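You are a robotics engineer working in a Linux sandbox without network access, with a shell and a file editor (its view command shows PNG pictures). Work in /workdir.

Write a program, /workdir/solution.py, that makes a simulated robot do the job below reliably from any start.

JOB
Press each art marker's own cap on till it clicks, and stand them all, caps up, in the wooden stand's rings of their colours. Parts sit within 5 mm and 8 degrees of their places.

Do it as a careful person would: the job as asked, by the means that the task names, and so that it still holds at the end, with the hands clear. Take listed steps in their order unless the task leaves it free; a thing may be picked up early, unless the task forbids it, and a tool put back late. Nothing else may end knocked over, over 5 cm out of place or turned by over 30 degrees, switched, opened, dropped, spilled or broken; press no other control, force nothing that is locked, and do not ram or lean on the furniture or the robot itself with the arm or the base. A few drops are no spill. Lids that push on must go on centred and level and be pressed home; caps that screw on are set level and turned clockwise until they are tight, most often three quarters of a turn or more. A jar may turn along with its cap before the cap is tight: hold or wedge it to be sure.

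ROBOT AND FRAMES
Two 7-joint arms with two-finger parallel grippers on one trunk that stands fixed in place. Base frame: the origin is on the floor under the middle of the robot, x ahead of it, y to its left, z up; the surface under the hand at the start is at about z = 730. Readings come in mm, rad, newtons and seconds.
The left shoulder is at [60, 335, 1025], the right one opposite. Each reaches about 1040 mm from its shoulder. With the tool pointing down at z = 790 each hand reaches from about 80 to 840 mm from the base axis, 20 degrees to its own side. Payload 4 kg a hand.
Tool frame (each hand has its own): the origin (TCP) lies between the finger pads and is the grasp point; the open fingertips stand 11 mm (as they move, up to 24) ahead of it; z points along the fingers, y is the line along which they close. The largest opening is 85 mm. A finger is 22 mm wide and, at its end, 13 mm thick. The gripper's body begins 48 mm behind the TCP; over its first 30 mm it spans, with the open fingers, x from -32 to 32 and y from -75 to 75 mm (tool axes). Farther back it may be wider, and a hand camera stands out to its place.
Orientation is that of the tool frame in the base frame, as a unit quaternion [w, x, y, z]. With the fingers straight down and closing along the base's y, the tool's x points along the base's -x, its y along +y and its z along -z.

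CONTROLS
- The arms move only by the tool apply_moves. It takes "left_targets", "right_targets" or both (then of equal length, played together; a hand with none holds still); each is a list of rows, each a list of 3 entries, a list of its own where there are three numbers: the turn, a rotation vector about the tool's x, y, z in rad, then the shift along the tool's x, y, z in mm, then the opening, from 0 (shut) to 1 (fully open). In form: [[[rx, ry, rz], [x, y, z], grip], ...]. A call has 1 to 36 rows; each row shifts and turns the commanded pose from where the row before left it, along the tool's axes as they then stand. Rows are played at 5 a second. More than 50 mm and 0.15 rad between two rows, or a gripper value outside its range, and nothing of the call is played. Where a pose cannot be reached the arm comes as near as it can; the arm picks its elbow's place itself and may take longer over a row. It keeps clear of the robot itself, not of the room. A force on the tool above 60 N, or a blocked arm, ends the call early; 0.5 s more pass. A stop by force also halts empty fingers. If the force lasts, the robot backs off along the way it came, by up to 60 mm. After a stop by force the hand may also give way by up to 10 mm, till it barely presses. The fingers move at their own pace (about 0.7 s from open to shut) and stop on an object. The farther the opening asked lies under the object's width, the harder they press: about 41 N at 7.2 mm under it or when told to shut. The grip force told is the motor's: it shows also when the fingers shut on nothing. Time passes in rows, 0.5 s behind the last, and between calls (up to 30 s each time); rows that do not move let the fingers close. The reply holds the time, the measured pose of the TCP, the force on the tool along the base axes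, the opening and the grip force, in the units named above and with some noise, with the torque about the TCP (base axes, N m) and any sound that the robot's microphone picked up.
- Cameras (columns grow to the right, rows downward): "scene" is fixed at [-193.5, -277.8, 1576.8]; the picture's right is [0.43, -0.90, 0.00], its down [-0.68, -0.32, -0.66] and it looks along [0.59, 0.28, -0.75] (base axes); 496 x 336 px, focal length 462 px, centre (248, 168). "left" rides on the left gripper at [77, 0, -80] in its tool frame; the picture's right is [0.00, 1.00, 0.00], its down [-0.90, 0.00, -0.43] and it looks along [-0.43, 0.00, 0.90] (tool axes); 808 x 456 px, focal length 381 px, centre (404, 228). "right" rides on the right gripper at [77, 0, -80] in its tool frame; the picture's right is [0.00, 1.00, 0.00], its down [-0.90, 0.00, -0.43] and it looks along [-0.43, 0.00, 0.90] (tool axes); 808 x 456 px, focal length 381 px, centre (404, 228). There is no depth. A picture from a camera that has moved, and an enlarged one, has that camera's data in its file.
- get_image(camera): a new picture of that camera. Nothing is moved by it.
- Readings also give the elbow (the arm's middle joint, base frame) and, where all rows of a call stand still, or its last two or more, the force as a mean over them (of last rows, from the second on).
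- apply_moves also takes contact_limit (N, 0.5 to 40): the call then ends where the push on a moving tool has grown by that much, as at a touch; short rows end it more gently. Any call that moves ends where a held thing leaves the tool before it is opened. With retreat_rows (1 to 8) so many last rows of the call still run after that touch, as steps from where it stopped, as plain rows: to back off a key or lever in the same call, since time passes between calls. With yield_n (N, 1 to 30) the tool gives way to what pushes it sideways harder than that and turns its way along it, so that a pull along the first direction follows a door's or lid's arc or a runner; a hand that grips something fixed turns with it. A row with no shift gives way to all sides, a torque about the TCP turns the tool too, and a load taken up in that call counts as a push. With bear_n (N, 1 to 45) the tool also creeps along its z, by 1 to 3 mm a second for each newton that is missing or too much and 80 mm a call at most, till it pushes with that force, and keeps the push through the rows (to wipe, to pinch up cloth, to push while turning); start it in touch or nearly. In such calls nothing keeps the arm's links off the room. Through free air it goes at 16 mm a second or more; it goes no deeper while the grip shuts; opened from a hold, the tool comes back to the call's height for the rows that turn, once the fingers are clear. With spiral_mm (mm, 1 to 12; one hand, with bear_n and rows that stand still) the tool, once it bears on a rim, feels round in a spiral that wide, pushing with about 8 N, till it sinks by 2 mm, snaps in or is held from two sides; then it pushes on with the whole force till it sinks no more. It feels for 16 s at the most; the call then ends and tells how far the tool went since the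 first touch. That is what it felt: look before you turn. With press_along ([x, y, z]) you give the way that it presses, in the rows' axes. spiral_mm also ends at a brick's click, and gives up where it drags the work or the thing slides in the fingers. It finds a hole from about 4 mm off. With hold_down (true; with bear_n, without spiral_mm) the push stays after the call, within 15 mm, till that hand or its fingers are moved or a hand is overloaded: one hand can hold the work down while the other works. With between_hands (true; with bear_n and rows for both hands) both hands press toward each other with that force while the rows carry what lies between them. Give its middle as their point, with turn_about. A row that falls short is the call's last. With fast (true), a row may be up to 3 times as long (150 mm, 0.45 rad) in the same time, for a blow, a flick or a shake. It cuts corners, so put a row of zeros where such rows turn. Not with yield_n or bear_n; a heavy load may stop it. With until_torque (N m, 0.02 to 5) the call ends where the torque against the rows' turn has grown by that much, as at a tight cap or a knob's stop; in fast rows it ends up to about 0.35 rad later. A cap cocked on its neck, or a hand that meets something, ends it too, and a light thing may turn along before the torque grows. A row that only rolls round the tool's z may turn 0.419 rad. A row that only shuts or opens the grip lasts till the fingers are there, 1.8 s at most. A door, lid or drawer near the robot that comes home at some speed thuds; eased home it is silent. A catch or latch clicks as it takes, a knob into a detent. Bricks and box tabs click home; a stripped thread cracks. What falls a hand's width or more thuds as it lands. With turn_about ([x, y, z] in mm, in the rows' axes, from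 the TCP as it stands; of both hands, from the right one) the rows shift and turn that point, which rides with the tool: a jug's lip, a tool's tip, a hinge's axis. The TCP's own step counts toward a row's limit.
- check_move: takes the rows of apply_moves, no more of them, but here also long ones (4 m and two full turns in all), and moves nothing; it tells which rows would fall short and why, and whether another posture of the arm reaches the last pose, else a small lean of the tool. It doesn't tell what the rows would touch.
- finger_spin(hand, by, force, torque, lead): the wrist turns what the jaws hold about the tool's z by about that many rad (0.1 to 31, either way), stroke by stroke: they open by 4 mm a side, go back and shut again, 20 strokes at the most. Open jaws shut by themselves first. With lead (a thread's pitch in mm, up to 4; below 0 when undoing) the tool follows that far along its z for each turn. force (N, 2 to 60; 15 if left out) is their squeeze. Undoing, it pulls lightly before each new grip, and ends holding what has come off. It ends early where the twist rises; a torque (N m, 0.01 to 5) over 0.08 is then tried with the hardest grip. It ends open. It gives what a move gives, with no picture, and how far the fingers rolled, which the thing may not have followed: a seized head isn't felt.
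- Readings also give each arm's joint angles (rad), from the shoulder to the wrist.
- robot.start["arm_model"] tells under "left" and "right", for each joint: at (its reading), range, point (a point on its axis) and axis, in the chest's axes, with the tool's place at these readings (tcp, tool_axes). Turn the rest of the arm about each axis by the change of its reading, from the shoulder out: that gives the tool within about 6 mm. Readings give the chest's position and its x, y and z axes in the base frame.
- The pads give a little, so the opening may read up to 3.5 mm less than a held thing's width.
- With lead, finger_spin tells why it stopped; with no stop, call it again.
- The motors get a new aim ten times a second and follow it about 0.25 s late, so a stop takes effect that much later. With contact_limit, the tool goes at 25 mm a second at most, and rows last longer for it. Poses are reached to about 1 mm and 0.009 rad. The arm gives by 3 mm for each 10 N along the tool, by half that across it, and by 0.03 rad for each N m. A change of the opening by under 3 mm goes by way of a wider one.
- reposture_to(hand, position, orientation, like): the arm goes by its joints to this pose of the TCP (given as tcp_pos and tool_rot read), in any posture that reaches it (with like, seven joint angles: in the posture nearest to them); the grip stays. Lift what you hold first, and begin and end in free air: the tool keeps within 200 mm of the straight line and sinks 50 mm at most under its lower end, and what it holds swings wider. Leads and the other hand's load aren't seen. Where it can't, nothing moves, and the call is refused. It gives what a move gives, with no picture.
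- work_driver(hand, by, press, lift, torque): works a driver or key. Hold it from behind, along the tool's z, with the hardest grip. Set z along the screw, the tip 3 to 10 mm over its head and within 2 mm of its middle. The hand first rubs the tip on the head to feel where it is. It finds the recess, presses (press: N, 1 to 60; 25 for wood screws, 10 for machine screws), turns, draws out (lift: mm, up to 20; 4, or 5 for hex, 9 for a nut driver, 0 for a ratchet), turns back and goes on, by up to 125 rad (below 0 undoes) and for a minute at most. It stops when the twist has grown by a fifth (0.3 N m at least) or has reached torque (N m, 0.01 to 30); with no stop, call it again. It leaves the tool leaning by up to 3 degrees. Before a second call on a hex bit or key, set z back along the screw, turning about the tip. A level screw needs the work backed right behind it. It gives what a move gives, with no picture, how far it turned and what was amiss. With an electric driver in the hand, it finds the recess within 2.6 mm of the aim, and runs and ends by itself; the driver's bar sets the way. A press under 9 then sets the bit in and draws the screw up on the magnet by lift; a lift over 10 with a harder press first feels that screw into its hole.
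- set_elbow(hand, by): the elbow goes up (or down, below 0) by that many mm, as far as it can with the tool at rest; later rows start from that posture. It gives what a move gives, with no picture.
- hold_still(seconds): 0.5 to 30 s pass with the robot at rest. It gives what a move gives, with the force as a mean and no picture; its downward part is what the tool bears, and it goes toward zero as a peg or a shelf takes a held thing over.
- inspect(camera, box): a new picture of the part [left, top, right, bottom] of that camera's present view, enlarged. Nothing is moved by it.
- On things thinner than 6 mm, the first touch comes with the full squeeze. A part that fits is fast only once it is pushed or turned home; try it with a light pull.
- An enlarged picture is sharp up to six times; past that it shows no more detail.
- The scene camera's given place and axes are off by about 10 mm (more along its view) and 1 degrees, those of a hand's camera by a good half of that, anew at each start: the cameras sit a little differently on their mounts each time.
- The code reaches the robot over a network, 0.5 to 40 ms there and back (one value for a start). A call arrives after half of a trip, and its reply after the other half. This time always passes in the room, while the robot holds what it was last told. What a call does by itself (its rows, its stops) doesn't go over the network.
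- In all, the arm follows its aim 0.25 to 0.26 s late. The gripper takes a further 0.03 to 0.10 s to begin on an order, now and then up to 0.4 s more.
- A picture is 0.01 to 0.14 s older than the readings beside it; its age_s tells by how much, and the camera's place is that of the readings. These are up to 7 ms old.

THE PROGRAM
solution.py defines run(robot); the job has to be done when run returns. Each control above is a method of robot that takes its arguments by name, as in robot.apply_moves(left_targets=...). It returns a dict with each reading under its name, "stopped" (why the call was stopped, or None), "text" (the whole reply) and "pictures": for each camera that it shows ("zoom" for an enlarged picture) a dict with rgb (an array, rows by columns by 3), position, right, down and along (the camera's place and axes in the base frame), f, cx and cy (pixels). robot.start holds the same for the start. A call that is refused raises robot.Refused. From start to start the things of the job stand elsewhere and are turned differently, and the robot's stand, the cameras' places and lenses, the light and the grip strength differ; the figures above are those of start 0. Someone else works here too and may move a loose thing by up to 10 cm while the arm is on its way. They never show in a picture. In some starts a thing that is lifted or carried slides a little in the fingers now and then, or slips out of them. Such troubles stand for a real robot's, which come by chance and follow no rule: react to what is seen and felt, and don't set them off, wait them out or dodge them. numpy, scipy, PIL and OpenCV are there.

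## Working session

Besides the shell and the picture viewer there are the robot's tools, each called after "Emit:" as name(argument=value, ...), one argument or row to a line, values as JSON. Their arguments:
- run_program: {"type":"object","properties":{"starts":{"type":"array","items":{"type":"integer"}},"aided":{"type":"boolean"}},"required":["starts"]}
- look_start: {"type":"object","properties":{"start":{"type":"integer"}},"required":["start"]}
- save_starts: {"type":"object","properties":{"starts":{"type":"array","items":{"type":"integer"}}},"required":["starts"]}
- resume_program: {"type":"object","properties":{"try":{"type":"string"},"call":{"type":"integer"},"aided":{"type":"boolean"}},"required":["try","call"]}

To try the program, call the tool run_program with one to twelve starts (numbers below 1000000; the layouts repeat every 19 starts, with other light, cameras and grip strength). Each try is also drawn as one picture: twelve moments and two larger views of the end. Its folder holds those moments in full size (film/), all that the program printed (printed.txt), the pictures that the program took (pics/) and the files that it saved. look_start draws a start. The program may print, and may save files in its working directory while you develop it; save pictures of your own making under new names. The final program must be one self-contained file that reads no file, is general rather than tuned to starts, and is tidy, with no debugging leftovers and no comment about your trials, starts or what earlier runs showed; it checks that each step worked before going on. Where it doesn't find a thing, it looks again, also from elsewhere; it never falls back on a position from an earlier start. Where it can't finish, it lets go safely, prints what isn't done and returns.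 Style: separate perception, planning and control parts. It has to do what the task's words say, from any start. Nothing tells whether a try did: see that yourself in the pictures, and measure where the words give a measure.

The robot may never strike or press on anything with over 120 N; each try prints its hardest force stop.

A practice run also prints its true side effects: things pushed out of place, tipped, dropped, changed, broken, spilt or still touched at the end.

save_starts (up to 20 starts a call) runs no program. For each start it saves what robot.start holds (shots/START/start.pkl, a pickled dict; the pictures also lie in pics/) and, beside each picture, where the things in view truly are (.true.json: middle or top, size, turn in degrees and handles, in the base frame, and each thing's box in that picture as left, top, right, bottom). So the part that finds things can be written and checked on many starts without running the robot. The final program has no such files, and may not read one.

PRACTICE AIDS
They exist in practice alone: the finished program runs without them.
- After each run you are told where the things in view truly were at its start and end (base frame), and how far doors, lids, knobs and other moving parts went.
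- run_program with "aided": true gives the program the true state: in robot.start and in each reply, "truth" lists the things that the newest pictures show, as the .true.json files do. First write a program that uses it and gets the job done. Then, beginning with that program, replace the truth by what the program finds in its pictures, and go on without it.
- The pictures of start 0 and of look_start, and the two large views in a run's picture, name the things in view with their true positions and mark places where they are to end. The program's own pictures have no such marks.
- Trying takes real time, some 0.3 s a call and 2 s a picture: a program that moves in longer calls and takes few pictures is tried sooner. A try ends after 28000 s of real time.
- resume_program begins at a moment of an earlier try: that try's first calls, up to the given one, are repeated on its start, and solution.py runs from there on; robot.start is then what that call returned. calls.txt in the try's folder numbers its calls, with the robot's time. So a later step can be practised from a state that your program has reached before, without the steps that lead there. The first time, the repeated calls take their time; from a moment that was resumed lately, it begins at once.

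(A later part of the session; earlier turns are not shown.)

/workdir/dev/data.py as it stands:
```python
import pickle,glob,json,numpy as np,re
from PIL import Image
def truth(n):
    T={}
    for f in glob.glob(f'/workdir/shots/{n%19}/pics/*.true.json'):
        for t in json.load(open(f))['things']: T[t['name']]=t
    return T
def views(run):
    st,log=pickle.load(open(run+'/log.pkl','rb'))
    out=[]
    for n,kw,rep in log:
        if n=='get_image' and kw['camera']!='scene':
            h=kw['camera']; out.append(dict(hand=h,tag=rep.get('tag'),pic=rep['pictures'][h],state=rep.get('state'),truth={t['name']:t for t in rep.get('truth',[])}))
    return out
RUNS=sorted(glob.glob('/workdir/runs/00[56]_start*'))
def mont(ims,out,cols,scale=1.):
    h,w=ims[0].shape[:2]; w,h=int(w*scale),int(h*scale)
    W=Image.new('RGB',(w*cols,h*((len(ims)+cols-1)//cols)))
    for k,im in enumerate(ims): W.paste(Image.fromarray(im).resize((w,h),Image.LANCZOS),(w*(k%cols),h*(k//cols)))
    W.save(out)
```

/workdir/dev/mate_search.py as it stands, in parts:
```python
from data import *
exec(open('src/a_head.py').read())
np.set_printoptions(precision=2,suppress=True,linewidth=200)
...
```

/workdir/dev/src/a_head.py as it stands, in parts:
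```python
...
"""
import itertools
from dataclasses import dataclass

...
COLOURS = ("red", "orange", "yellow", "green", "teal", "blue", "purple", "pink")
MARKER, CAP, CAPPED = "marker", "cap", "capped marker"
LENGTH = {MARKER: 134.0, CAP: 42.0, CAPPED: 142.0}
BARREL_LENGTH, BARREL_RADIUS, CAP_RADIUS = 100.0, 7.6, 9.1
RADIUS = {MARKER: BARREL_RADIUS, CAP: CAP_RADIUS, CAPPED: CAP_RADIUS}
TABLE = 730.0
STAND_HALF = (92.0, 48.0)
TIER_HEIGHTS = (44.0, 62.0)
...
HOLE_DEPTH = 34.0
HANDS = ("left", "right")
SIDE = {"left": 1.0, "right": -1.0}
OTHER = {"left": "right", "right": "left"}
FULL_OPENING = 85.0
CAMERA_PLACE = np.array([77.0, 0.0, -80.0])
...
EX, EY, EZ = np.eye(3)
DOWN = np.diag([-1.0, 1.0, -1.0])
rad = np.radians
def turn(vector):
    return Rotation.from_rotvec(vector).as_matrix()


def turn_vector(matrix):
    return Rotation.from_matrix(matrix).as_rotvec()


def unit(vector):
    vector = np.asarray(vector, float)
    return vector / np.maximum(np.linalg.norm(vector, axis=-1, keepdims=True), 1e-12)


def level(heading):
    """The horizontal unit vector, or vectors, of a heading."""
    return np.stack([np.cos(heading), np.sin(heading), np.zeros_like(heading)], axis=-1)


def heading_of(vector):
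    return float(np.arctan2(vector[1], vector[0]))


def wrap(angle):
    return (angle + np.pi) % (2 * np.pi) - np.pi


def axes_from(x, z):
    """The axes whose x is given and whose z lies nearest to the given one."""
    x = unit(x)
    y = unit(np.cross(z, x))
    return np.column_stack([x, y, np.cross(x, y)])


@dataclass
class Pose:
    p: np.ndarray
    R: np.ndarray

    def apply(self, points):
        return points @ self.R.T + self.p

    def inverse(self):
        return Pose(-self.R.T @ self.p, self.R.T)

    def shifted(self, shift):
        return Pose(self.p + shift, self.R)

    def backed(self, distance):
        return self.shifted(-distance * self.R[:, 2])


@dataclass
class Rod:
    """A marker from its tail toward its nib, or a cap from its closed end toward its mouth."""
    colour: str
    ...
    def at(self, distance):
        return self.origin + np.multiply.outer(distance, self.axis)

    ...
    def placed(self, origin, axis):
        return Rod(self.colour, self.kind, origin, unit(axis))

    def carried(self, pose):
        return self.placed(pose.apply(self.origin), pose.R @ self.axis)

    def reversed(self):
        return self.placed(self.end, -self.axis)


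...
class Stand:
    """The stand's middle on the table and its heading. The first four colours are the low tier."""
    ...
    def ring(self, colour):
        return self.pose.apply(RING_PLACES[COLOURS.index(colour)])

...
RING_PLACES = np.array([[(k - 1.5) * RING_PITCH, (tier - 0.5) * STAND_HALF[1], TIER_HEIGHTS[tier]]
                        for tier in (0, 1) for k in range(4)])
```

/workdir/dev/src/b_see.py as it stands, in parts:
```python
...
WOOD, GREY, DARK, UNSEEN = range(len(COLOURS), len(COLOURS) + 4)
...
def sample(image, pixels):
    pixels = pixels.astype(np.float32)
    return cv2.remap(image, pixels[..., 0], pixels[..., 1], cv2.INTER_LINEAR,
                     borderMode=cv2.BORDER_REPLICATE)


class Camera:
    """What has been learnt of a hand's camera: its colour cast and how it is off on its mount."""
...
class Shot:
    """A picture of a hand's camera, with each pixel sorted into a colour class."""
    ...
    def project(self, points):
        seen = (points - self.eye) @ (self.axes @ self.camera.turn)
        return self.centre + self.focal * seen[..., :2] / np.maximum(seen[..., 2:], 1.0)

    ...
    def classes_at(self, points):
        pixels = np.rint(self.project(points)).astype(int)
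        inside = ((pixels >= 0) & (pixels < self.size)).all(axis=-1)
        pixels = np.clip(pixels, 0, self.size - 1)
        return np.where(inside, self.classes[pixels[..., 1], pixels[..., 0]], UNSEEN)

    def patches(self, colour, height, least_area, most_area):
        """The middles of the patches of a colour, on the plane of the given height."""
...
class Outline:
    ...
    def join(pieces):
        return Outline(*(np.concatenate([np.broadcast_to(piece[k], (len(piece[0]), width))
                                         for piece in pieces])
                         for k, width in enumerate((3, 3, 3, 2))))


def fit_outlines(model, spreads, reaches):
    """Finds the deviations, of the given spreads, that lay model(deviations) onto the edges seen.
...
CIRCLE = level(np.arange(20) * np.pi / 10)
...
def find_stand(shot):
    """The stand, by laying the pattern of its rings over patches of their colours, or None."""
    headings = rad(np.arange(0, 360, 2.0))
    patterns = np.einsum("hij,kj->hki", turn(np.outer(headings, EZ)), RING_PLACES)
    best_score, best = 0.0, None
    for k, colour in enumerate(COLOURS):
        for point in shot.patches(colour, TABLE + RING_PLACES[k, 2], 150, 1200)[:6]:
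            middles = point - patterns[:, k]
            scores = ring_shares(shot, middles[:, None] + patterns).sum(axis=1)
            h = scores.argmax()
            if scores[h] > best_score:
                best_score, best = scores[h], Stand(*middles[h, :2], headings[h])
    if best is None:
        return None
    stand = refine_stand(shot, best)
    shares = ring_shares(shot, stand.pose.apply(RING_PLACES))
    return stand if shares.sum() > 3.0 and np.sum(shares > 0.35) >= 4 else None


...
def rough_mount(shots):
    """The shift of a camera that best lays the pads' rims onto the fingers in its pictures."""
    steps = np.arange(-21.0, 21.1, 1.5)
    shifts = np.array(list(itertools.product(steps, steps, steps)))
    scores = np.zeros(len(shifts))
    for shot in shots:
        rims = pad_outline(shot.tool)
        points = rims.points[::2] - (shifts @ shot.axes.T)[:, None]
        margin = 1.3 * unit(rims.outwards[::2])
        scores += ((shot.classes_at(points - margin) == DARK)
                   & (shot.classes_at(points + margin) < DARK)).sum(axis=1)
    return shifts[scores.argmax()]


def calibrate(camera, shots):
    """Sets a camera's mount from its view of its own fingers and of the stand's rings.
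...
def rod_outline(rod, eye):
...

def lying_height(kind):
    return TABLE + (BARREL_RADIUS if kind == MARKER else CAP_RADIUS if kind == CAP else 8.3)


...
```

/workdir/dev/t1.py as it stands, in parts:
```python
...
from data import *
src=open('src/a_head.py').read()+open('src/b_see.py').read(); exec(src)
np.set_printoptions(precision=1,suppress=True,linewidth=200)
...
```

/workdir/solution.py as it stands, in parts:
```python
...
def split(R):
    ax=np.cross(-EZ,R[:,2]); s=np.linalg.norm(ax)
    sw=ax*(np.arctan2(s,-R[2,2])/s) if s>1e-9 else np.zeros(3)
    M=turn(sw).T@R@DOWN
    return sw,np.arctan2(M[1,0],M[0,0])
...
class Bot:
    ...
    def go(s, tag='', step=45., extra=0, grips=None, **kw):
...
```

```bash
cd /workdir/dev; python3 - <<'E'
import re
s=open('src/a_head.py').read()
s=s.replace('''    x = unit(x)
    y = unit(np.cross(z, x))
    return np.column_stack([x, y, np.cross(x, y)])
''','''    x = unit(x)
    y = unit(np.cross(z, x))
    return np.stack(np.broadcast_arrays(x, y, np.cross(x, y)), axis=-1)


def combinations(*choices):
    """Every combination of the choices, as one array for each."""
    return [values.ravel() for values in np.meshgrid(*choices, indexing="ij")]


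def turns(axis, angles):
    return turn(np.multiply.outer(angles, axis))
''')
s=s.replace('''class Pose:
    p: np.ndarray
    R: np.ndarray

''','''class Pose:
    """A position and axes, or arrays of them from which one is to be chosen."""
    p: np.ndarray
    R: np.ndarray

    def __getitem__(self, index):
        return Pose(self.p[index], self.R[index])

''')
s=s.replace('''        return self.shifted(-distance * self.R[:, 2])
''','''        return self.shifted(-distance * self.R[..., 2])

    def raised_to(self, height):
        return self.shifted(max(height - self.p[2], 0.0) * EZ)

    def backed_to(self, height):
        return self.backed(max(height - self.p[2], 0.0) / max(-self.R[2, 2], 0.5))
''')
s=s.replace('''    def reversed(self):
        return self.placed(self.end, -self.axis)
''','''    def shifted(self, shift):
        return self.placed(self.origin + shift, self.axis)

    def reversed(self):
        return self.placed(self.end, -self.axis)

    def distance_to(self, points):
        stations = np.clip((points - self.origin) @ self.axis, 0.0, LENGTH[self.kind])
        return np.linalg.norm(points - self.at(stations), axis=-1)
''')
s=s.replace("import itertools\n","")
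open('src/a_head.py','w').write(s)

s=open('src/b_see.py').read()
s=s.replace("shifts = np.array(list(itertools.product(steps, steps, steps)))","shifts = np.column_stack(combinations(steps, steps, steps))")
s=s.replace('''np.einsum("hij,kj->hki", turn(np.outer(headings, EZ)), RING_PLACES)''','''np.einsum("hij,kj->hki", turns(EZ, headings), RING_PLACES)''')
i=s.index('def lying_height')
s=s[:i]+'''def rod_scores(shot, colour, kind, origins, axes, partly_hidden=False):
    """How well rods with these origins and axes match the picture; 1 is a full match."""
    own, length, radius = COLOURS.index(colour), LENGTH[kind], RADIUS[kind]
    across = unit(np.cross(axes, origins - shot.eye))

    def classes(stations, offsets):
        stations = np.broadcast_to(stations, (len(origins), np.shape(stations)[-1]))
        points = (origins[:, None, None] + stations[:, :, None, None] * axes[:, None, None]
                  + np.array(offsets, float)[:, None] * across[:, None, None])
        return shot.classes_at(points).reshape(len(origins), -1)

    def share(found, *wanted):
        weights = np.zeros(UNSEEN + 1)
        weights[[DARK, UNSEEN]] = 0.75 if partly_hidden else 0.0
        weights[list(wanted)] = 1.0
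        return weights[found].mean(axis=1)

    def overhang(station):
        """How far past an end's middle its rim seems to reach."""
        slant = (unit(origins + station * axes - shot.eye) * axes).sum(axis=1, keepdims=True)
        return radius * np.abs(slant) / np.sqrt(np.maximum(1 - slant ** 2, 0.05)) + 2.5

    others = [k for k in range(UNSEEN) if k != own and (partly_hidden or k != GREY)]
    core = (-0.7 * radius, 0, 0.7 * radius)
    body = BARREL_LENGTH if kind == MARKER else length
    stations = np.linspace(4, body - 4, 7)
    parts = [0.5 + 0.5 * share(classes(stations, [side * (radius + 2.5)]), *others)
             for side in (-1, 1)]
    parts += [0.3 + 0.7 * share(classes(beyond, core[::2]), *others)
              for beyond in (-overhang(0), body + overhang(body))[:1 if kind == MARKER else 2]]
    if kind == CAP:
        parts += [share(classes(stations, core), own) for stations in ((3, 10, 17), (25, 32, 39))]
    else:
        parts += [share(classes((3, 11, 19), core), own),
                  share(classes((32, 46, 60, 74, 88), core), own, GREY),
                  0.5 + 0.5 * share(classes((97,), core), own),
                  share(classes((106, 112, 118), (-2.5, 0, 2.5)), GREY) if kind == MARKER
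                  else share(classes((106, 116, 127, 138), core), own)]
    return np.prod(parts, axis=0)


def rod_score(shot, rod, partly_hidden=False):
    return rod_scores(shot, rod.colour, rod.kind, rod.origin[None], rod.axis[None],
                      partly_hidden)[0]


def lying_height(kind):
    return TABLE + (BARREL_RADIUS if kind == MARKER else CAP_RADIUS if kind == CAP else 8.3)


def refine_lying(shot, rod):
    def moved(change):
        axis = level(heading_of(rod.axis) + change[2])
        middle = rod.middle + np.append(change[:2], 0.0)
        return rod.placed(middle - LENGTH[rod.kind] / 2 * axis, axis)

    scale = shot.focal / np.linalg.norm(rod.middle - shot.eye)
    change, _ = fit_outlines(lambda change: [(shot, rod_outline(moved(change), shot.eye))],
                             (4, 4, 0.15), (max(3, 4 * scale), 3))
    return moved(change)


def find_lying(shot, colour, kind):
    """The marker, cap or capped marker of a colour that lies on the table, or None.

    A cap's two ends are not told apart.
    """
    length = LENGTH[kind]
    if kind == CAP:
        sweep = combinations(rad(np.arange(0, 180, 10)), (-4, 0, 4), (-3, 0, 3))
    else:
        sweep = combinations(rad(np.arange(0, 360, 5)), np.arange(-60, 61, 6), (0,))
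    nudges = combinations(rad(np.arange(-5, 5.1, 1.25)), (-4, -2, 0, 2, 4), np.arange(-3, 4))

    def best_of(middle, heading, changes):
        axes = level(heading + changes[0])
        middles = middle + changes[1][:, None] * axes + changes[2][:, None] * np.cross(EZ, axes)
        scores = rod_scores(shot, colour, kind, middles - length / 2 * axes, axes)
        k = scores.argmax()
        return scores[k], middles[k], heading + changes[0][k]

    matches = [best_of(*best_of(point, 0.0, sweep)[1:], nudges)
               for point in shot.patches(colour, lying_height(kind), 150, 3500)[:6]]
    score, middle, heading = max(matches, key=lambda match: match[0], default=(0, None, None))
    if score < 0.5:
        return None
    axis = level(heading)
    return refine_lying(shot, Rod(colour, kind, middle - length / 2 * axis, axis))


def find_held(shot, guess):
    """A rod in the fingers of the hand that took the picture, in that tool's frame, or None."""
    pivot = np.array([0.0, 0.0, 14.0])
    across = np.cross(guess.axis, EY)

    def moved(slides, shifts, pitches):
        R = turns(EY, pitches)
        offsets = (guess.origin * [1, 0, 1] - pivot + np.multiply.outer(slides, guess.axis)
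                   + np.multiply.outer(shifts, across))
        return pivot + np.einsum("...ij,...j->...i", R, offsets), R @ (guess.axis * [1, 0, 1])

    changes = np.array(combinations(np.arange(-20, 21, 2), np.arange(-8, 9, 2),
                                    rad(np.arange(-28, 29, 2))))
    origins, axes = moved(*changes)
    scores = rod_scores(shot, guess.colour, guess.kind, shot.tool.apply(origins),
                        unit(axes) @ shot.tool.R.T, partly_hidden=True)
    best = (scores - 0.01 * np.linalg.norm(changes.T / [10, 4, 0.15], axis=1)).argmax()
    if scores[best] < 0.2:
        return None

    def fitted(change):
        origin, axis = moved(*(changes[:, best] + change[:3]))
        skew = turn(change[4] * across)
        return guess.placed(pivot + skew @ (origin - pivot) + change[3] * EY, skew @ axis)

    change, _ = fit_outlines(
        lambda change: [(shot, rod_outline(fitted(change).carried(shot.tool), shot.eye))],
        (3, 2, 0.08, 0.6, 0.01), (10, 5, 3))
    return fitted(change)


def shows_mouth(shot, cap):
    """Whether the end of a cap that faces the camera is hollow."""
    end, outward = (cap.end, cap.axis) if (shot.eye - cap.middle) @ cap.axis > 0 else (
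        cap.origin, -cap.axis)
    spokes = CIRCLE @ np.roll(axes_from(outward, shot.eye - end), -1, axis=1).T
    middle, rim = (sample(shot.value, shot.project(end + radius * spokes)[None])
                   for radius in (3.5, CAP_RADIUS - 1.0))
    return np.median(middle) < 0.7 * np.median(rim)


def find_clutter(shot, rod):
    """Points of the other things that lie on the table round a rod."""
    steps = np.arange(-110.0, 110.1, 2.0)
    grid = rod.middle + np.stack(np.meshgrid(steps, steps, [0.0]), axis=-1)[:, :, 0]
    classes = shot.classes_at(grid)
    grey = (classes == GREY).astype(np.uint8)
    floor = cv2.dilate(cv2.erode(grey, np.ones((12, 12))), np.ones((22, 22)))
    filled = (classes < WOOD) | (grey > floor)
    filled &= rod.distance_to(grid) > RADIUS[rod.kind] + 5
    filled = cv2.morphologyEx(filled.astype(np.uint8), cv2.MORPH_OPEN, np.ones((3, 3)))
    return grid[filled > cv2.erode(filled, np.ones((3, 3)))]
'''
open('src/b_see.py','w').write(s)
E
cat > src/c_plan.py <<'E'
# ======================================================================================
# Planning
# ======================================================================================

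SHOULDERS = {hand: np.array([60.0, 335.0 * SIDE[hand], 1025.0]) for hand in HANDS}
UPPER_ARM, FOREARM, WRIST_TO_TCP = 420.8, 314.4, 309.5
TRAVEL_HEIGHT, HANGING_HEIGHT = 990.0, 1065.0
HAND_FOR = {MARKER: "left", CAPPED: "left", CAP: "right"}
# Where the camera is at a grasp: its heading from that of the rod. Capping needs the first.
FACING, BACKWARD, LENGTHWISE = (0.0,), (np.pi,), (np.pi / 2, -np.pi / 2)
CAP_GRIP_DEPTH, CAP_OPENING = 20.0, 26.0


# ---- The arms ----

def wrist_state(hand, pose, swivel):
    """The wrist's distance from the shoulder, its bend and its roll, for an elbow swung out so far."""
    to_wrist = pose.backed(WRIST_TO_TCP).p - SHOULDERS[hand]
    distance = np.linalg.norm(to_wrist, axis=-1, keepdims=True)
    line = to_wrist / distance
    along = np.clip((UPPER_ARM ** 2 - FOREARM ** 2) / distance / 2 + distance / 2, 0, UPPER_ARM)
    off_line = (np.cos(swivel) * unit(EZ - line * line[..., 2:])
                + np.sin(swivel) * SIDE[hand] * unit(np.cross(EZ, line)))
    elbow = along * line + np.sqrt(UPPER_ARM ** 2 - along ** 2) * off_line
    forearm = np.einsum("...ji,...j->...i", pose.R, unit(elbow - to_wrist))
    return (distance[..., 0], np.arccos(-forearm[..., 2]),
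            np.arctan2(SIDE[hand] * forearm[..., 1], -forearm[..., 0]))


def ease(hand, pose):
    """How easily an arm takes a pose: 1 is far from all of its limits, below 0 is out of reach."""
    margins = [np.ones(pose.p.shape[:-1])]
    for swivel in rad([0, 30]):
        distance, bend, roll = wrist_state(hand, pose, swivel)
        margins += [(distance - 255) / 50, (725 - distance) / 50, (bend - 0.2) / 0.3,
                    (2.0 - bend) / 0.3, (2.95 - np.abs(roll)) / 0.4]
    return np.min(margins, axis=0)


def lean_and_spin(hand, pose, roll):
    """The tool's lean from the vertical, and its spin counted as the wrist winds to this roll."""
    z = pose.R[:, 2]
    lean = unit(np.cross(-EZ, z)) * np.arccos(np.clip(-z[2], -1, 1))
    spin = heading_of(-turn(lean).T @ pose.R[:, 0])
    about = heading_of(pose.p - SHOULDERS[hand]) + SIDE[hand] * (np.pi - roll)
    return np.append(lean, about + wrap(spin - about))


def plan_path(hand, start, roll, goals, step):
    """Poses, a row apart, on straight lines through the goals, that do not overwind the wrist."""
    path, attitude = [start], lean_and_spin(hand, start, roll)
    for goal in goals:
        start = path[-1]
        change = lean_and_spin(hand, goal, wrist_state(hand, goal, rad(15))[2]) - attitude
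        if np.linalg.norm(turn_vector(goal.R @ start.R.T)) < 0.3:
            change[3] = wrap(change[3])
        count = int(max(np.linalg.norm(goal.p - start.p) / step, np.linalg.norm(change) / 0.12)) + 1
        for share in np.arange(1, count + 1) / count:
            between = attitude + share * change
            path.append(Pose(start.p + share * (goal.p - start.p),
                             turn(between[:3]) @ turn(between[3] * EZ) @ DOWN))
        attitude = attitude + change
    return path


# ---- The gripper and what is in its way ----

def fingertip(opening):
    return np.interp(opening, (0, 26, 55, 85), (24.0, 23.7, 20.5, 11.0))


def clearance(poses, opening, obstacles):
    """For each pose, the least gap between the hand and obstacles given as rows x, y, z, radius."""
    near = np.linalg.norm(obstacles[:, :2] - poses.p[:, :2].mean(axis=0), axis=1) < 190
    obstacles = obstacles[near]
    x, y, z = np.moveaxis((obstacles[:, :3] - poses.p[:, None]) @ poses.R, -1, 0)
    half = opening / 2
    half_width = np.interp(-z, (-3, 27, 65), (half + 13, half + 31, max(half + 40, 68)))
    half_depth = np.interp(-z, (-3, 15), (11, 19))
    fingers = np.max([np.abs(y) - half_width, np.abs(x) - half_depth, z - fingertip(opening)], 0)
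    body = np.maximum(np.hypot(x, y) - 42, z + 48)
    camera = np.max([np.abs(x - 78) - 32, np.abs(y) - 25, z + 68], axis=0)
    return (np.min([fingers, body, camera], axis=0) - obstacles[:, 3]).min(axis=1, initial=100.0)


def stand_obstacles(stand, standing):
    """The rims of the stand's tiers and the markers that stand in it."""
    length, width = STAND_HALF
    points = []
    for top, (near, far) in zip(TIER_HEIGHTS, ((-width, 0), (0, width))):
        corners = np.array([[-length, near, top], [length, near, top], [length, far, top],
                            [-length, far, top], [-length, near, top]])
        points += [np.linspace(a, b, int(np.linalg.norm(b - a) / 6), endpoint=False)
                   for a, b in zip(corners, corners[1:])]
    rows = [spheres(stand.pose.apply(np.concatenate(points)), 0.0)]
    rows += [spheres(stand.seat(colour).at(np.arange(43.0, 140.0, 8.0)), CAP_RADIUS)
             for colour in standing]
    return np.concatenate(rows)


def spheres(points, radius):
    return np.column_stack([points, np.full(len(points), radius)])


# ---- Grasps ----

@dataclass
class Grasp:
    hand: str
    pose: Pose
    opening: float
    width: float
    gap: float
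    feasible: bool


def plan_grasp(hand, rod, sides, obstacles):
    """The best grasp from above of a lying rod, with the fingertips down on the table."""
    lengthwise = sides == LENGTHWISE
    width = LENGTH[CAP] if lengthwise else 2 * (CAP_RADIUS if rod.kind == CAP else BARREL_RADIUS)
    opening = width + 8.0
    stations = (21.0,) if rod.kind == CAP else (66.0, 56.0, 76.0)
    side, station, pitch, roll = combinations(sides, stations, rad(np.arange(-25, 26, 5)),
                                              rad(np.arange(-15, 16, 5)))
    R = (axes_from(level(heading_of(rod.axis) + side), -EZ) @ turns(EX, roll) @ turns(EY, pitch))
    lowest_corner = 11 * np.abs(R[:, 2, 0]) + (opening / 2 + 8) * np.abs(R[:, 2, 1])
    bite = (rod.middle[2] - TABLE - lowest_corner) / -R[:, 2, 2]
    poses = Pose(rod.at(station) + (bite - fingertip(opening))[:, None] * R[:, :, 2], R)
    gaps, eases = clearance(poses, opening, obstacles), ease(hand, poses)
    feasible = (gaps > 1.0) & (eases > 0) & (bite > 2.5)
    # Leaning the hand back toward the robot keeps it off whatever stands behind the work.
    scores = (100 * feasible + 2 * np.minimum(gaps, 8) + 6 * eases + 2 * np.minimum(bite, 4.5)
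              + 8 * np.minimum(R[:, 0, 2], 0.25) - 6 * np.abs(roll) - 2 * np.abs(pitch)
              - 0.1 * np.abs(station - stations[0]))
    k = scores.argmax()
    return Grasp(hand, poses[k], opening, width, gaps[k], bool(feasible[k]))


def grasp_choices(rod):
    """The hands and sides from which a rod may be taken, the most useful first."""
    own = HAND_FOR[rod.kind]
    ways = (FACING, BACKWARD, LENGTHWISE) if rod.kind == CAP else (FACING, BACKWARD)
    return [(hand, sides) for hand in (own, OTHER[own]) for sides in ways]


def next_colour(colours, lying, stand, standing):
    """The colour whose marker, once it stands, is least in the way of the things still to be taken."""
    def room_left(colour):
        obstacles = stand_obstacles(stand, standing + [colour])
        near = [rod for rod in lying if rod.colour != colour
                and rod.distance_to(stand.ring(colour)) < 150]
        return min([7.0] + [plan_grasp(HAND_FOR[rod.kind], rod, FACING, obstacles).gap
                            for rod in near])

    return max(colours, key=room_left)


def pose_holding(held, goal, closing):
    """The tool pose or poses that put a held rod on a goal, with the fingers closing this way."""
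    R = axes_from(goal.axis, closing) @ axes_from(held.axis, EY).T
    return Pose(goal.origin - R @ held.origin, R)


def plan_lay_down(hand, held, is_free, around, obstacles):
    """A free place on the table for a held rod from which it is easy to take, and the tool's pose."""
    steps = np.arange(-200.0, 200.1, 20.0)
    dx, dy, heading = combinations(steps, steps, rad(np.arange(-90, 91, 15)))
    length, axes = LENGTH[held.kind], level(heading)
    middles = np.column_stack([around[0] + dx, around[1] + dy,
                               np.full(len(dx), lying_height(held.kind))])
    along, aside = combinations(np.arange(-length / 2 - 35, length / 2 + 46, 9.0),
                                np.arange(-36.0, 37.0, 9.0))
    probes = (middles[:, None] + along[:, None] * axes[:, None]
              + aside[:, None] * np.cross(EZ, axes)[:, None])
    facing = axes_from(axes, -EZ)
    R = facing @ axes_from(held.axis, EZ).T
    poses = Pose(middles - R @ held.middle, R)
    retake = Pose(middles + 16 * EZ, facing)
    scores = (30 * is_free(probes).mean(axis=1) + ease(hand, poses)
              + ease(HAND_FOR[held.kind], retake) - np.hypot(dx, dy) / 400 - 0.2 * np.abs(heading))
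    for k in np.argsort(-scores)[:2000]:
        if clearance(poses[[k]], 50.0, obstacles)[0] > 15 and ease(hand, poses[k]) > 0:
            return held.carried(poses[k]), poses[k]
    return None, None


# ---- Looking ----

def plan_view(hand, target, distance, heading):
    """A pose that shows a target from this far, with the camera on about the heading's side."""
    spin, lean_x, lean_y = combinations(rad(np.arange(-60, 61, 20)), rad(np.arange(-30, 31, 10)),
                                        rad(np.arange(-30, 31, 10)))
    R = turn(np.outer(lean_x, EX) + np.outer(lean_y, EY)) @ axes_from(level(heading + spin), -EZ)
    places = target - R @ (CAMERA_PLACE + distance * unit([-0.3, 0.0, 0.95]))
    places[:, 2] = np.maximum(places[:, 2], TRAVEL_HEIGHT)
    poses = Pose(places, R)
    return poses[(4 * np.minimum(ease(hand, poses), 0.7) - np.abs(spin)
                  - 2 * np.hypot(lean_x, lean_y)).argmax()]


# ---- Capping, handing over and standing up ----

def meeting_point(stand):
    """Where the hands meet: in the air beside the stand, over the side where the caps lie."""
    return np.array([np.clip(stand.x - 30, 350, 560), np.clip(stand.y - 190, -260, -60), 960.0])


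def plan_capping(marker, cap, stand, gap):
    """Poses of both hands that hold marker and cap in line, this far apart, from two sides."""
    axis = unit([-1.0, -1.0, -0.5])
    level_closing = unit(np.cross(-EZ, axis))
    nib = meeting_point(stand) + 40 * axis
    return {"left": pose_holding(marker, marker.placed(nib - LENGTH[MARKER] * axis, axis),
                                 turn(rad(55) * axis) @ level_closing),
            "right": pose_holding(cap, cap.placed(nib + (gap + LENGTH[CAP]) * axis, -axis),
                                  turn(rad(-45) * axis) @ -level_closing)}


def plan_offer(capped, stand):
    """The left hand's pose that holds the cap's end up toward the right hand."""
    axis = unit([0.0, -1.0, 0.8])
    origin = meeting_point(stand) - BARREL_LENGTH * axis + 30 * EZ
    return pose_holding(capped, capped.placed(origin, axis), -EX)


def hanging(colour, tilt):
    """A capped marker held by the end of its cap, with its tail tilted toward the camera."""
    axis = -np.array([np.sin(tilt), 0.0, np.cos(tilt)])
    cap_end = fingertip(0) * EZ + CAP_GRIP_DEPTH * axis
    return Rod(colour, CAPPED, cap_end - LENGTH[CAPPED] * axis, axis)


def plan_insertion(held, stand, standing):
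    """A score, and the right hand's closing direction, for lowering a held marker into its ring."""
    seat, obstacles = stand.seat(held.colour), stand_obstacles(stand, standing)
    closings = level(rad(np.arange(0, 360, 5)))
    seated = pose_holding(held, seat, closings)
    entering = seated.shifted((HOLE_DEPTH + 15) * EZ)
    eases = np.minimum(ease("right", seated), ease("right", entering))
    gaps = clearance(seated, CAP_OPENING, obstacles)
    eyes = entering.p + entering.R @ CAMERA_PLACE
    sight = stand.ring(held.colour) + np.multiply.outer(np.linspace(0.2, 0.8, 13),
                                                        eyes - stand.ring(held.colour))
    sight_gaps = np.min([np.full(len(eyes), 25.0)]
                        + [stand.seat(colour).distance_to(sight).min(axis=0)
                           for colour in standing], axis=0)
    scores = 10 * eases + np.minimum(gaps, 12) + 0.2 * sight_gaps - 50 * ((eases < 0) | (gaps < 2))
    return scores.max(), closings[scores.argmax()]


def choose_hanging(colour, stand, standing):
    """How the marker should hang in the right hand: as straight as reach and room allow."""
    return max((hanging(colour, tilt) for tilt in rad([5, 12, 19, 26])),
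               key=lambda held: plan_insertion(held, stand, standing)[0] - 6 * abs(held.axis[0]))


def plan_over_ring(held, stand, closing):
    """The pose that has the tail over its ring and above all caps, leaning if reach needs it."""
    tail = np.append(stand.ring(held.colour)[:2], HANGING_HEIGHT - LENGTH[CAPPED] - 4)
    inward = unit((SHOULDERS["right"] - tail) * [1, 1, 0])
    poses = [pose_holding(held, held.placed(tail, EZ + np.tan(lean) * inward), closing)
             for lean in rad(np.arange(0, 29, 4))]
    return max(poses, key=lambda pose: min(ease("right", pose), 0.3))
E
cat > src/d_control.py <<'E'
# ======================================================================================
# Control
# ======================================================================================

FAST, SLOW, CREEP = 45.0, 12.0, 3.0
ROWS_A_CALL = 36


class Mishap(Exception):
    """A step did not work."""


class Arms:
    """Moves the hands from where they are measured to be, and takes their pictures."""

    def __init__(self, robot):
        self.robot = robot
        self.reading = robot.start
        self.sounds = ""
        self.openings = {hand: FULL_OPENING for hand in HANDS}
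        self.cameras = {hand: Camera(robot.start["pictures"][hand]) for hand in HANDS}

    def pose(self, hand):
        w, x, y, z = self.reading[hand + "_tool_rot"]
        return Pose(np.array(self.reading[hand + "_tcp_pos"], float),
                    Rotation.from_quat([x, y, z, w]).as_matrix())

    def width(self, hand):
        return self.reading[hand + "_width"]

    def look(self, hand):
        picture = self.robot.get_image(camera=hand)["pictures"][hand]
        return Shot(picture, self.cameras[hand], self.pose(hand).p)

    def wait(self, seconds):
        self.reading = self.robot.hold_still(seconds=seconds)

    def _row(self, hand, start, end):
        return [turn_vector(start.R.T @ end.R).tolist(), (start.R.T @ (end.p - start.p)).tolist(),
                self.openings[hand] / FULL_OPENING]

    def _still(self, hand):
        return [[0.0] * 3, [0.0] * 3, self.openings[hand] / FULL_OPENING]

    def _rows(self, hand, goals, step):
        roll = self.reading[hand + "_joint angles"][6]
        path = plan_path(hand, self.pose(hand), roll, goals, step)
        return [self._row(hand, start, end) for start, end in zip(path, path[1:])]

    def _play(self, rows, **options):
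        """Plays rows for one hand or both. Returns why they ended early, or None."""
        count = max(len(own) for own in rows.values())
        rows = {hand: own + [self._still(hand)] * (count - len(own)) for hand, own in rows.items()}
        for first in range(0, count, ROWS_A_CALL):
            targets = {hand + "_targets": own[first:first + ROWS_A_CALL]
                       for hand, own in rows.items()}
            try:
                self.reading = self.robot.apply_moves(**targets, **options)
            except self.robot.Refused as refusal:
                return str(refusal)
            self.sounds += str(self.reading.get("heard") or "")
            if self.reading["stopped"]:
                return self.reading["stopped"]
            if "out of reach" in self.reading["text"]:
                return "out of reach"
        return None

    def move(self, paths, step=FAST):
        """Takes one hand or both through lists of poses in free air, and lets them come to rest."""
        trouble = self._play({hand: self._rows(hand, goals, step) + [self._still(hand)]
                              for hand, goals in paths.items()})
        if trouble:
            raise Mishap(f"a move ended early: {trouble}")

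    def settle(self, hand, goal, step=FAST, point=np.zeros(3)):
        """Moves a hand to a pose, till a point that rides with the tool is just where it should be."""
        for _ in range(4):
            if np.linalg.norm(self.pose(hand).apply(point) - goal.apply(point)) < 0.6:
                return
            self.move({hand: [goal]}, step)

    def feel(self, hand, shift, force, step=CREEP):
        """Shifts a hand till it meets this force. Returns whether it did."""
        rows = self._rows(hand, [self.pose(hand).shifted(shift)], step)
        trouble = self._play({hand: rows}, contact_limit=force)
        if trouble and "force" not in trouble:
            raise Mishap(f"a move ended early: {trouble}")
        return bool(trouble)

    def search_hole(self, hand, force):
        """Presses down with a held thing and feels round for the hole under it."""
        self._play({hand: [self._still(hand)] * 2}, bear_n=force, spiral_mm=5,
                   press_along=(self.pose(hand).R.T @ -EZ).tolist())

    def set_opening(self, hand, opening):
        """Opens or shuts the fingers. Returns the width that they then have."""
        self.openings[hand] = float(opening)
        self._play({hand: [self._still(hand)] * 2})
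        return self.width(hand)
E
cat > src/e_task.py <<'E'
# ======================================================================================
# The job
# ======================================================================================

ATTEMPTS = 6
HOVER = 130.0


class Job:
    def __init__(self, robot):
        self.arms = Arms(robot)
        self.stand = None
        self.lying = {}
        self.held = {hand: None for hand in HANDS}
        self.standing = []

    # ---- Getting about ----

    def rise(self, hand):
        """The pose straight above a hand from which it can travel."""
        held, pose = self.held[hand], self.arms.pose(hand)
        lowest = min(held.carried(pose).origin[2], pose.p[2]) if held else pose.p[2]
        return pose.raised_to(max(TRAVEL_HEIGHT, pose.p[2] + 920 - lowest))

    def route(self, hand, goal):
        """Up, across above all that stands on the table, and down to a pose."""
        return [self.rise(hand), goal.backed_to(TRAVEL_HEIGHT), goal]

    def make_way(self, hand, y):
        """Takes a hand aside, if need be, so that the other one can work at this y."""
        pose = self.arms.pose(hand)
        if SIDE[hand] * (pose.p[1] - y) < 290:
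            place = np.array([np.clip(pose.p[0], 340, 560), y + 310 * SIDE[hand], 1040.0])
            self.arms.move({hand: self.route(hand, Pose(place, axes_from(EX, -EZ)))})

    def travel(self, hand, goal):
        self.make_way(OTHER[hand], goal.p[1])
        self.arms.move({hand: self.route(hand, goal)})

    def view(self, hand, target, distance=380.0, heading=0.0):
        self.travel(hand, plan_view(hand, target, distance, heading))
        return self.arms.look(hand)

    def obstacles(self):
        return stand_obstacles(self.stand, self.standing)

    # ---- Looking ----

    def survey(self):
        """Finds the stand, learns how the cameras sit, and notes where the things lie."""
        self.arms.move({hand: [self.arms.pose(hand).raised_to(1080),
                               Pose(np.array([330.0, 170 * SIDE[hand], 1080.0]), DOWN)]
                        for hand in HANDS})
        overview = {hand: self.arms.look(hand) for hand in HANDS}
        self.stand = find_stand(overview["left"]) or find_stand(overview["right"])
        places = [np.array([x, y, TABLE]) for x in (450, 700) for y in (0, 300, -300)]
        while self.stand is None and places:
            place = places.pop(0)
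            self.stand = find_stand(self.view("left" if place[1] >= 0 else "right", place))
        if self.stand is None:
            raise Mishap("the stand was not found")
        for hand in HANDS:
            self.learn_camera(hand, overview[hand])
        for hand in HANDS:
            for colour in COLOURS:
                self.note(overview[hand], colour, MARKER if hand == "left" else CAP)

    def learn_camera(self, hand, overview):
        shots = [overview]
        for heading in rad([-90, 0, -45, -135]) * SIDE[hand]:
            shots.append(self.view(hand, self.stand.pose.p + 50 * EZ, 330.0, heading))
            if len(shots) >= 3 and calibrate(self.arms.cameras[hand], shots):
                break
        self.stand = find_stand(shots[-1]) or self.stand

    def note(self, shot, colour, kind):
        """Looks for a lying thing in a picture and keeps its place. Returns it, or None."""
        rod, known = find_lying(shot, colour, kind), self.lying.get((colour, kind))
        if rod and kind == CAP:
            same = known and abs(known.axis @ rod.axis) > 0.7
            likely = known.axis if same else rod.middle - SHOULDERS["right"]
            rod = rod if rod.axis @ likely > 0 else rod.reversed()
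        if rod:
            self.lying[colour, kind] = rod
        return rod

    def search(self, colour, kind):
        """Looks from one place after another for a thing that is not where it was thought to be."""
        known = self.lying.pop((colour, kind), None)
        side = SIDE[HAND_FOR[kind]]
        places = [known.middle] if known else []
        places += [np.array([np.clip(self.stand.x + dx, 280, 760), self.stand.y + side * dy, TABLE])
                   for dy in (230, 0, -230, 460, -460) for dx in (-90, 110)]
        for heading in (0.0, 1.0):
            for place in places:
                hand = "left" if place[1] > self.stand.y else "right"
                shot = self.view(hand, place, heading=-heading * rad(90) * SIDE[hand])
                if self.note(shot, colour, kind):
                    return
        raise Mishap(f"the {kind} was not found")

    def check_hold(self, hand):
        """Measures how the thing sits in a hand's fingers. Returns the picture."""
        guess, shot = self.held[hand], self.arms.look(hand)
        seen = find_held(shot, guess)
        if seen is None:
            raise Mishap(f"the {guess.kind} was not seen in the {hand} hand")
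        self.held[hand] = seen
        return shot

    def in_hand(self, hand):
        return self.held[hand].carried(self.arms.pose(hand))

    # ---- Taking up and laying down ----

    def choose_grasp(self, rod, obstacles):
        """The most useful grasp that is feasible, else the one with the most room."""
        grasps = []
        for hand, sides in grasp_choices(rod):
            grasps.append(plan_grasp(hand, rod, sides, obstacles))
            if grasps[-1].feasible:
                return grasps[-1]
        grasp = max(grasps, key=lambda g: g.gap + 20 * min(ease(g.hand, g.pose), 0))
        if grasp.gap < -5:
            raise Mishap(f"there is no room to take the {rod.kind}")
        return grasp

    def approach(self, colour, kind):
        """Brings a hand over a thing, looking again till it is seen close by. Returns the grasp."""
        grasp, clutter = None, np.zeros((0, 4))
        for _ in range(5):
            if (colour, kind) not in self.lying:
                self.search(colour, kind)
            last, rod = grasp, self.lying[colour, kind]
            grasp = self.choose_grasp(rod, np.concatenate([self.obstacles(), clutter]))
            hand = grasp.hand
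            if self.held[hand]:
                self.lay_down(hand)
            self.arms.openings[hand] = grasp.opening
            hover = grasp.pose.backed(HOVER)
            if last and last.hand == hand and np.linalg.norm(last.pose.p - grasp.pose.p) < 15 \
                    and np.linalg.norm(turn_vector(last.pose.R @ grasp.pose.R.T)) < rad(25):
                return grasp
            self.travel(hand, hover)
            shot = self.arms.look(hand)
            self.check_stand(shot)
            rod = self.note(shot, colour, kind)
            if rod is None:
                self.search(colour, kind)
                grasp = None
            clutter = spheres(find_clutter(shot, self.lying[colour, kind]), 1.0)
        raise Mishap(f"the {kind} was not seen from close by")

    def pick_up(self, colour, kind):
        """Takes a thing from the table with whichever hand can. Returns that hand."""
        grasp = self.approach(colour, kind)
        hand, pose = grasp.hand, grasp.pose
        self.arms.move({hand: [pose.backed(90), pose.backed(24)]}, 30.0)
        self.arms.settle(hand, pose.backed(24), point=fingertip(grasp.opening) * EZ)
        self.arms.feel(hand, 27 * pose.R[:, 2], 4.0)
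        if self.arms.pose(hand).p[2] > pose.p[2] + 4:
            self.arms.move({hand: [pose.backed(HOVER)]})
            raise Mishap(f"the fingers met something above the {kind}")
        if abs(self.arms.set_opening(hand, 0) - grasp.width) > 3.5:
            self.arms.set_opening(hand, grasp.opening)
            self.arms.move({hand: [pose.backed(HOVER)]})
            raise Mishap(f"the fingers did not close on the {kind}")
        self.held[hand] = self.lying.pop((colour, kind)).carried(self.arms.pose(hand).inverse())
        self.arms.move({hand: [pose.backed(HOVER)]}, 30.0)
        return hand

    def fetch(self, colour, kind):
        """Gets a thing into its hand with its front end toward the camera, or a step nearer to that."""
        hand = self.pick_up(colour, kind)
        if hand == HAND_FOR[kind] and self.held[hand].axis[0] > 0.7:
            shot = self.check_hold(hand)
            return
        self.lay_down(hand)

    def lay_down(self, hand):
        """Lays what a hand holds on a free part of the table."""
        held = self.held[hand]
        around = self.stand.pose.p + [-30.0, 210.0 * SIDE[hand], 0.0]
        around[0] = np.clip(around[0], 380, 640)
        shots = [self.view(hand, around + [dx, 0, 0]) for dx in (-110, 40)]

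        def is_free(points):
            classes = np.array([shot.classes_at(points) for shot in shots])
            return (classes == WOOD).any(axis=0) & ((classes == WOOD) | (classes >= DARK)).all(axis=0)

        rod, pose = plan_lay_down(hand, held, is_free, around, self.obstacles())
        if pose is None:
            raise Mishap(f"there is no place to lay the {held.kind} down")
        self.travel(hand, pose.shifted(25 * EZ))
        self.arms.feel(hand, -32 * EZ, 3.0)
        self.arms.set_opening(hand, self.arms.width(hand) + 9)
        self.held[hand], self.lying[held.colour, held.kind] = None, rod
        self.arms.move({hand: [self.arms.pose(hand).backed(HOVER)]}, 30.0)

    # ---- Capping ----

    def press_cap(self):
        """Brings cap and marker into line and presses the cap on till it clicks."""
        poses = plan_capping(self.held["left"], self.held["right"], self.stand, 25.0)
        self.make_way("right", poses["left"].p[1] + 60)
        self.arms.move({hand: self.route(hand, poses[hand].backed(70)) for hand in HANDS})
        self.arms.move({hand: [poses[hand]] for hand in HANDS})
        for force in (9.0, 14.0, 22.0):
            for hand in HANDS:
                self.check_hold(hand)
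            marker, cap = self.in_hand("left"), self.held["right"]
            in_line = cap.placed(marker.end + (LENGTH[CAP] + 5) * marker.axis, -marker.axis)
            start = pose_holding(cap, in_line, self.arms.pose("right").R[:, 1])
            self.arms.settle("right", start, SLOW, cap.end)
            self.arms.sounds = ""
            self.arms.feel("right", -(45 + force) * marker.axis, force)
            if "snap" in self.arms.sounds:
                self.held["left"].kind, self.held["right"] = CAPPED, None
                self.arms.set_opening("right", 40)
                self.arms.move({"right": [self.arms.pose("right").backed(90)]}, 25.0)
                return
            self.arms.move({"right": [start.shifted(20 * marker.axis)]}, SLOW)
        raise Mishap("the cap did not click")

    def hand_over(self):
        """The right hand takes the capped marker from the left one, by the end of its cap."""
        wanted = choose_hanging(self.held["left"].colour, self.stand, self.standing)
        closing = unit([-0.4, -0.6, -0.7])
        offer = plan_offer(self.held["left"], self.stand)
        capped = self.held["left"].carried(offer)
        self.arms.openings["right"] = 36.0
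        ready = pose_holding(wanted, capped.shifted(130 * capped.axis), closing)
        self.make_way("right", offer.p[1] + 150)
        self.arms.move({"left": [offer], "right": [ready]})
        self.check_hold("left")
        capped = self.in_hand("left")
        pose = pose_holding(wanted, capped, closing)
        self.arms.settle("right", pose.shifted(32 * capped.axis), point=wanted.end)
        self.arms.look("right")
        if self.arms.feel("right", -32 * capped.axis, 4.0, 5.0):
            self.arms.move({"right": [ready]})
            raise Mishap("the fingers met the cap's end")
        if abs(self.arms.set_opening("right", 0) - 2 * CAP_RADIUS) > 3.5:
            self.arms.set_opening("right", 36)
            self.arms.move({"right": [ready]})
            raise Mishap("the fingers did not close on the cap")
        self.held["right"] = self.in_hand("left").carried(self.arms.pose("right").inverse())
        self.held["left"] = None
        self.arms.set_opening("left", 40)
        self.arms.move({"left": [self.arms.pose("left").backed(90)]}, 25.0)

    # ---- Standing up ----

    def check_stand(self, shot):
        """Takes the stand's place from a picture, if it shows it. Returns how far off it was."""
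        seen = find_stand(shot)
        if seen is None:
            return 0.0
        last, self.stand = self.stand, seen
        return max(np.linalg.norm(seen.ring(colour) - last.ring(colour)) for colour in COLOURS)

    def stand_up(self):
        """Lowers the marker in the right hand into its ring and lets it go."""
        colour = self.held["right"].colour
        _, closing = plan_insertion(self.held["right"], self.stand, self.standing)
        over = plan_over_ring(self.held["right"], self.stand, closing)
        self.travel("right", over.shifted(90 * unit(over.R[:, 0] * [1, 1, 0])))
        self.check_stand(self.check_hold("right"))

        def above(height):
            seat = self.stand.seat(colour)
            return pose_holding(self.held["right"], seat.shifted((HOLE_DEPTH + height) * EZ), closing)

        over = plan_over_ring(self.held["right"], self.stand, closing)
        self.arms.move({"right": [over, above(25)]}, 30.0)
        if self.check_stand(self.check_hold("right")) > 8:
            raise Mishap("the stand was not where it had been seen")
        self.arms.settle("right", above(6), SLOW, self.held["right"].origin)
        for attempt in range(2):
            self.arms.feel("right", -(HOLE_DEPTH + 30) * EZ, 4.0)
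            depth = self.stand.ring(colour)[2] - self.in_hand("right").origin[2]
            if depth > HOLE_DEPTH - 8:
                break
            self.arms.search_hole("right", 6.0)
        else:
            raise Mishap("the marker did not go into its ring")
        self.arms.set_opening("right", CAP_OPENING)
        self.held["right"] = None
        self.standing.append(colour)
        self.arms.move({"right": [self.arms.pose("right").shifted(70 * EZ)]}, 20.0)
        self.arms.look("right")

    # ---- The whole ----

    def take_stock(self):
        """After a mishap: notes what has left the fingers, and lets it come to rest."""
        for hand, held in self.held.items():
            if held and self.arms.width(hand) < 10:
                self.lying[held.colour, held.kind] = self.in_hand(hand)
                self.held[hand] = None
                self.arms.wait(2.0)

    def next_step(self, colour):
        left, right = (self.held[hand] and self.held[hand].kind for hand in HANDS)
        if right == CAPPED:
            self.stand_up()
        elif left == CAPPED:
            self.hand_over()
        elif (colour, CAPPED) in self.lying:
            self.fetch(colour, CAPPED)
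        elif left == MARKER and right == CAP:
            self.press_cap()
        else:
            self.fetch(colour, CAP if left == MARKER else MARKER)

    def finish(self, colour):
        mishaps = 0
        for _ in range(4 * ATTEMPTS):
            if colour in self.standing or mishaps == ATTEMPTS:
                break
            try:
                self.next_step(colour)
            except Mishap as mishap:
                print(f"{colour}: {mishap}")
                mishaps += 1
                self.take_stock()
        for hand in HANDS:
            if self.held[hand]:
                self.lay_down(hand)

    def run(self):
        self.survey()
        todo = list(COLOURS)
        while todo:
            colour = next_colour(todo, list(self.lying.values()), self.stand, self.standing)
            todo.remove(colour)
            self.finish(colour)
        for hand in HANDS:
            self.make_way(hand, self.stand.y)


def run(robot):
    job = Job(robot)
    try:
        job.run()
    except Mishap as mishap:
        print(f"Stopped: {mishap}")
    missing = [colour for colour in COLOURS if colour not in job.standing]
    print("Not done: " + ", ".join(missing) if missing else "All markers are capped and stand.")
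E
cat > devtail.py <<'E'

# ---- development recorder (not part of the final program) ----
import pickle, functools, traceback, time
np.set_printoptions(precision=1, suppress=True, linewidth=220)
_T=open('trace.txt','w'); _LOG=[]; _EV=[]; _JOB=[]
def _say(*a): print(f'[{len(_LOG)}]',*a,file=_T,flush=True)
class _Rec:
    def __init__(s,r): s.r=r; s.start=r.start; s.Refused=r.Refused
    def __getattr__(s,name):
        def f(**kw):
            try: rep=getattr(s.r,name)(**kw)
            except s.r.Refused as e:
                _LOG.append((name,kw,{'refused':str(e)})); _say('REFUSED',name,e); raise
            _LOG.append((name,kw,{k:v for k,v in rep.items() if k!='pictures'}))
            odd=[l[:230] for l in rep['text'].split('\n') if name!='get_image' and not l.startswith(('t:','left_','right_','chest','left joints','right joints'))]
            if odd: _say('   !!',name,odd)
            return rep
        return f
def _swivel(h,r):
    pose=Pose(np.array(r[h+'_tcp_pos']),Rotation.from_quat(r[h+'_tool_rot'][1:]+r[h+'_tool_rot'][:1]).as_matrix())
    u=unit(pose.backed(309.5).p-SHOULDERS[h]); e=np.array(r[h+'_elbow'])-SHOULDERS[h]
    return np.degrees(np.arctan2(e@unit(np.cross(EZ,u))*SIDE[h],e@unit(EZ-u*u[2])))
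def _wrap(cls,name):
    f=getattr(cls,name)
    @functools.wraps(f)
    def g(s,*a,**k):
        _say('>',name,*[x for x in a if isinstance(x,str)],'t=%.0f'%s.arms.reading['t'],'sw %.0f %.0f'%tuple(_swivel(h,s.arms.reading) for h in HANDS))
        try: return f(s,*a,**k)
        except Mishap as e:
            _say('MISHAP',name,e); raise
    setattr(cls,name,g)
for _n in ('survey','search','fetch','lay_down','press_cap','hand_over','stand_up','finish'): _wrap(Job,_n)
_look=Arms.look
def _look2(s,hand):
    shot=_look(s,hand); j=_JOB[0]
    import copy,sys
    _EV.append(dict(call=len(_LOG),hand=hand,tcp=shot.tool.p,cast=shot.camera.cast,turn=shot.camera.turn,shift=shot.camera.shift,
        held={h:(r and (r.colour,r.kind,r.origin,r.axis)) for h,r in j.held.items()},poses={h:(s.pose(h).p,s.pose(h).R) for h in HANDS},
        stand=j.stand and (j.stand.x,j.stand.y,j.stand.heading),standing=list(j.standing),
        where=[f.name for f in traceback.extract_stack()[:-1] if hasattr(Job,f.name)],
        lying={k:(r.origin,r.axis) for k,r in j.lying.items()}))
    return shot
Arms.look=_look2
_held=find_held
def find_held(shot,guess):
    r=_held(shot,guess)
    if r is None: _say('   held',guess.kind,'NOT SEEN')
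    else: _say('   held',guess.kind,'mid',r.middle,'d',r.middle-guess.middle,'daxis',np.degrees(np.cross(guess.axis,r.axis)),'score %.2f'%rod_score(shot,r.carried(shot.tool),True))
    return r
_feel=Arms.feel
def _feel2(s,hand,shift,force,step=CREEP):
    p=s.pose(hand).p; r=_feel(s,hand,shift,force,step)
    _say('   feel',hand,r,'went %.1f of %.1f'%((s.pose(hand).p-p)@unit(shift),np.linalg.norm(shift)),'z %.1f'%s.pose(hand).p[2],'F',np.array(s.reading[hand+'_force']))
    return r
Arms.feel=_feel2
_init=Job.__init__
def _init2(s,r): _init(s,r); _JOB.append(s)
Job.__init__=_init2
_fin=Job.finish
def _fin2(s,c):
    if len(s.standing)>=LIMIT or s.arms.reading['t']>TLIMIT: return
    _fin(s,c)
Job.finish=_fin2
_run=run
def run(robot):
    try: _run(_Rec(robot))
    except Exception: traceback.print_exc(file=_T); print('CRASH',traceback.format_exc()[-600:])
    finally:
        _T.flush(); pickle.dump(({k:v for k,v in robot.start.items() if k!='pictures'},_LOG,_EV),open('log.pkl','wb'))
E
cat > build.py <<'E'
import sys,glob
src='\n\n'.join(open(f).read().rstrip('\n')+'\n' for f in sorted(glob.glob('/workdir/dev/src/*.py')))
if len(sys.argv)>1 and sys.argv[1]=='final': open('/workdir/solution.py','w').write(src)
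else:
    lim=sys.argv[1] if len(sys.argv)>1 else '8'; tl=sys.argv[2] if len(sys.argv)>2 else '3000'
    open('/workdir/solution.py','w').write(src+f'\nLIMIT={lim}; TLIMIT={tl}\n'+open('/workdir/dev/devtail.py').read())
E
cat > lib.py <<'E'
import glob as _g
exec('\n'.join(open(f).read() for f in sorted(_g.glob('/workdir/dev/src/*.py'))))
np.set_printoptions(precision=1,suppress=True,linewidth=220)
E
cat > t2.py <<'E'
from data import *
from lib import *
import time
def rods(n):
    T=truth(n); out=[]
    for c in COLOURS:
        for kind,name,off in ((MARKER,' art marker',90),(CAP,' art marker cap',-90)):
            t=T.get(c+name)
            if t:
                a=level(rad(t['yaw']+off)); m=np.array(t['centre'][:2]+[lying_height(kind)])
                out.append(Rod(c,kind,m-a*LENGTH[kind]/2,a))
    s=T['marker stand']
    return Stand(*s['centre'][:2],rad(s['yaw'])),out
if __name__=='__main__':
  for n in range(19):
    st,L=rods(n); todo=list(COLOURS); standing=[]; o=''; t0=time.time()
    while todo:
        c=next_colour(todo,L,st,standing); todo.remove(c); o+=' '+c[:2]
        for r in [r for r in L if r.colour==c]:
            L=[x for x in L if x is not r]
            obs=np.concatenate([stand_obstacles(st,standing)]+[spheres(x.at(np.arange(4,LENGTH[x.kind]-3,4.)),RADIUS[x.kind]+1) for x in L])
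            g=plan_grasp(HAND_FOR[r.kind],r,FACING,obs)
            if not g.feasible or g.gap<3 or ease(g.hand,g.pose)<0.3:
                o+='[%s gap %.0f e%.1f'%(r.kind[0],g.gap,ease(g.hand,g.pose))
                if r.kind==CAP: o+=' L%.0f'%plan_grasp('right',r,LENGTHWISE,obs).gap
                o+=']'
        h=choose_hanging(c,st,standing); sc,cl=plan_insertion(h,st,standing); ov=plan_over_ring(h,st,cl)
        o+='(%.0f,%.0f,%.0f,%.1f)'%(np.degrees(np.arcsin(-h.axis[0])),sc,np.degrees(heading_of(ov.R[:,0])),ease('right',ov))
        standing.append(c)
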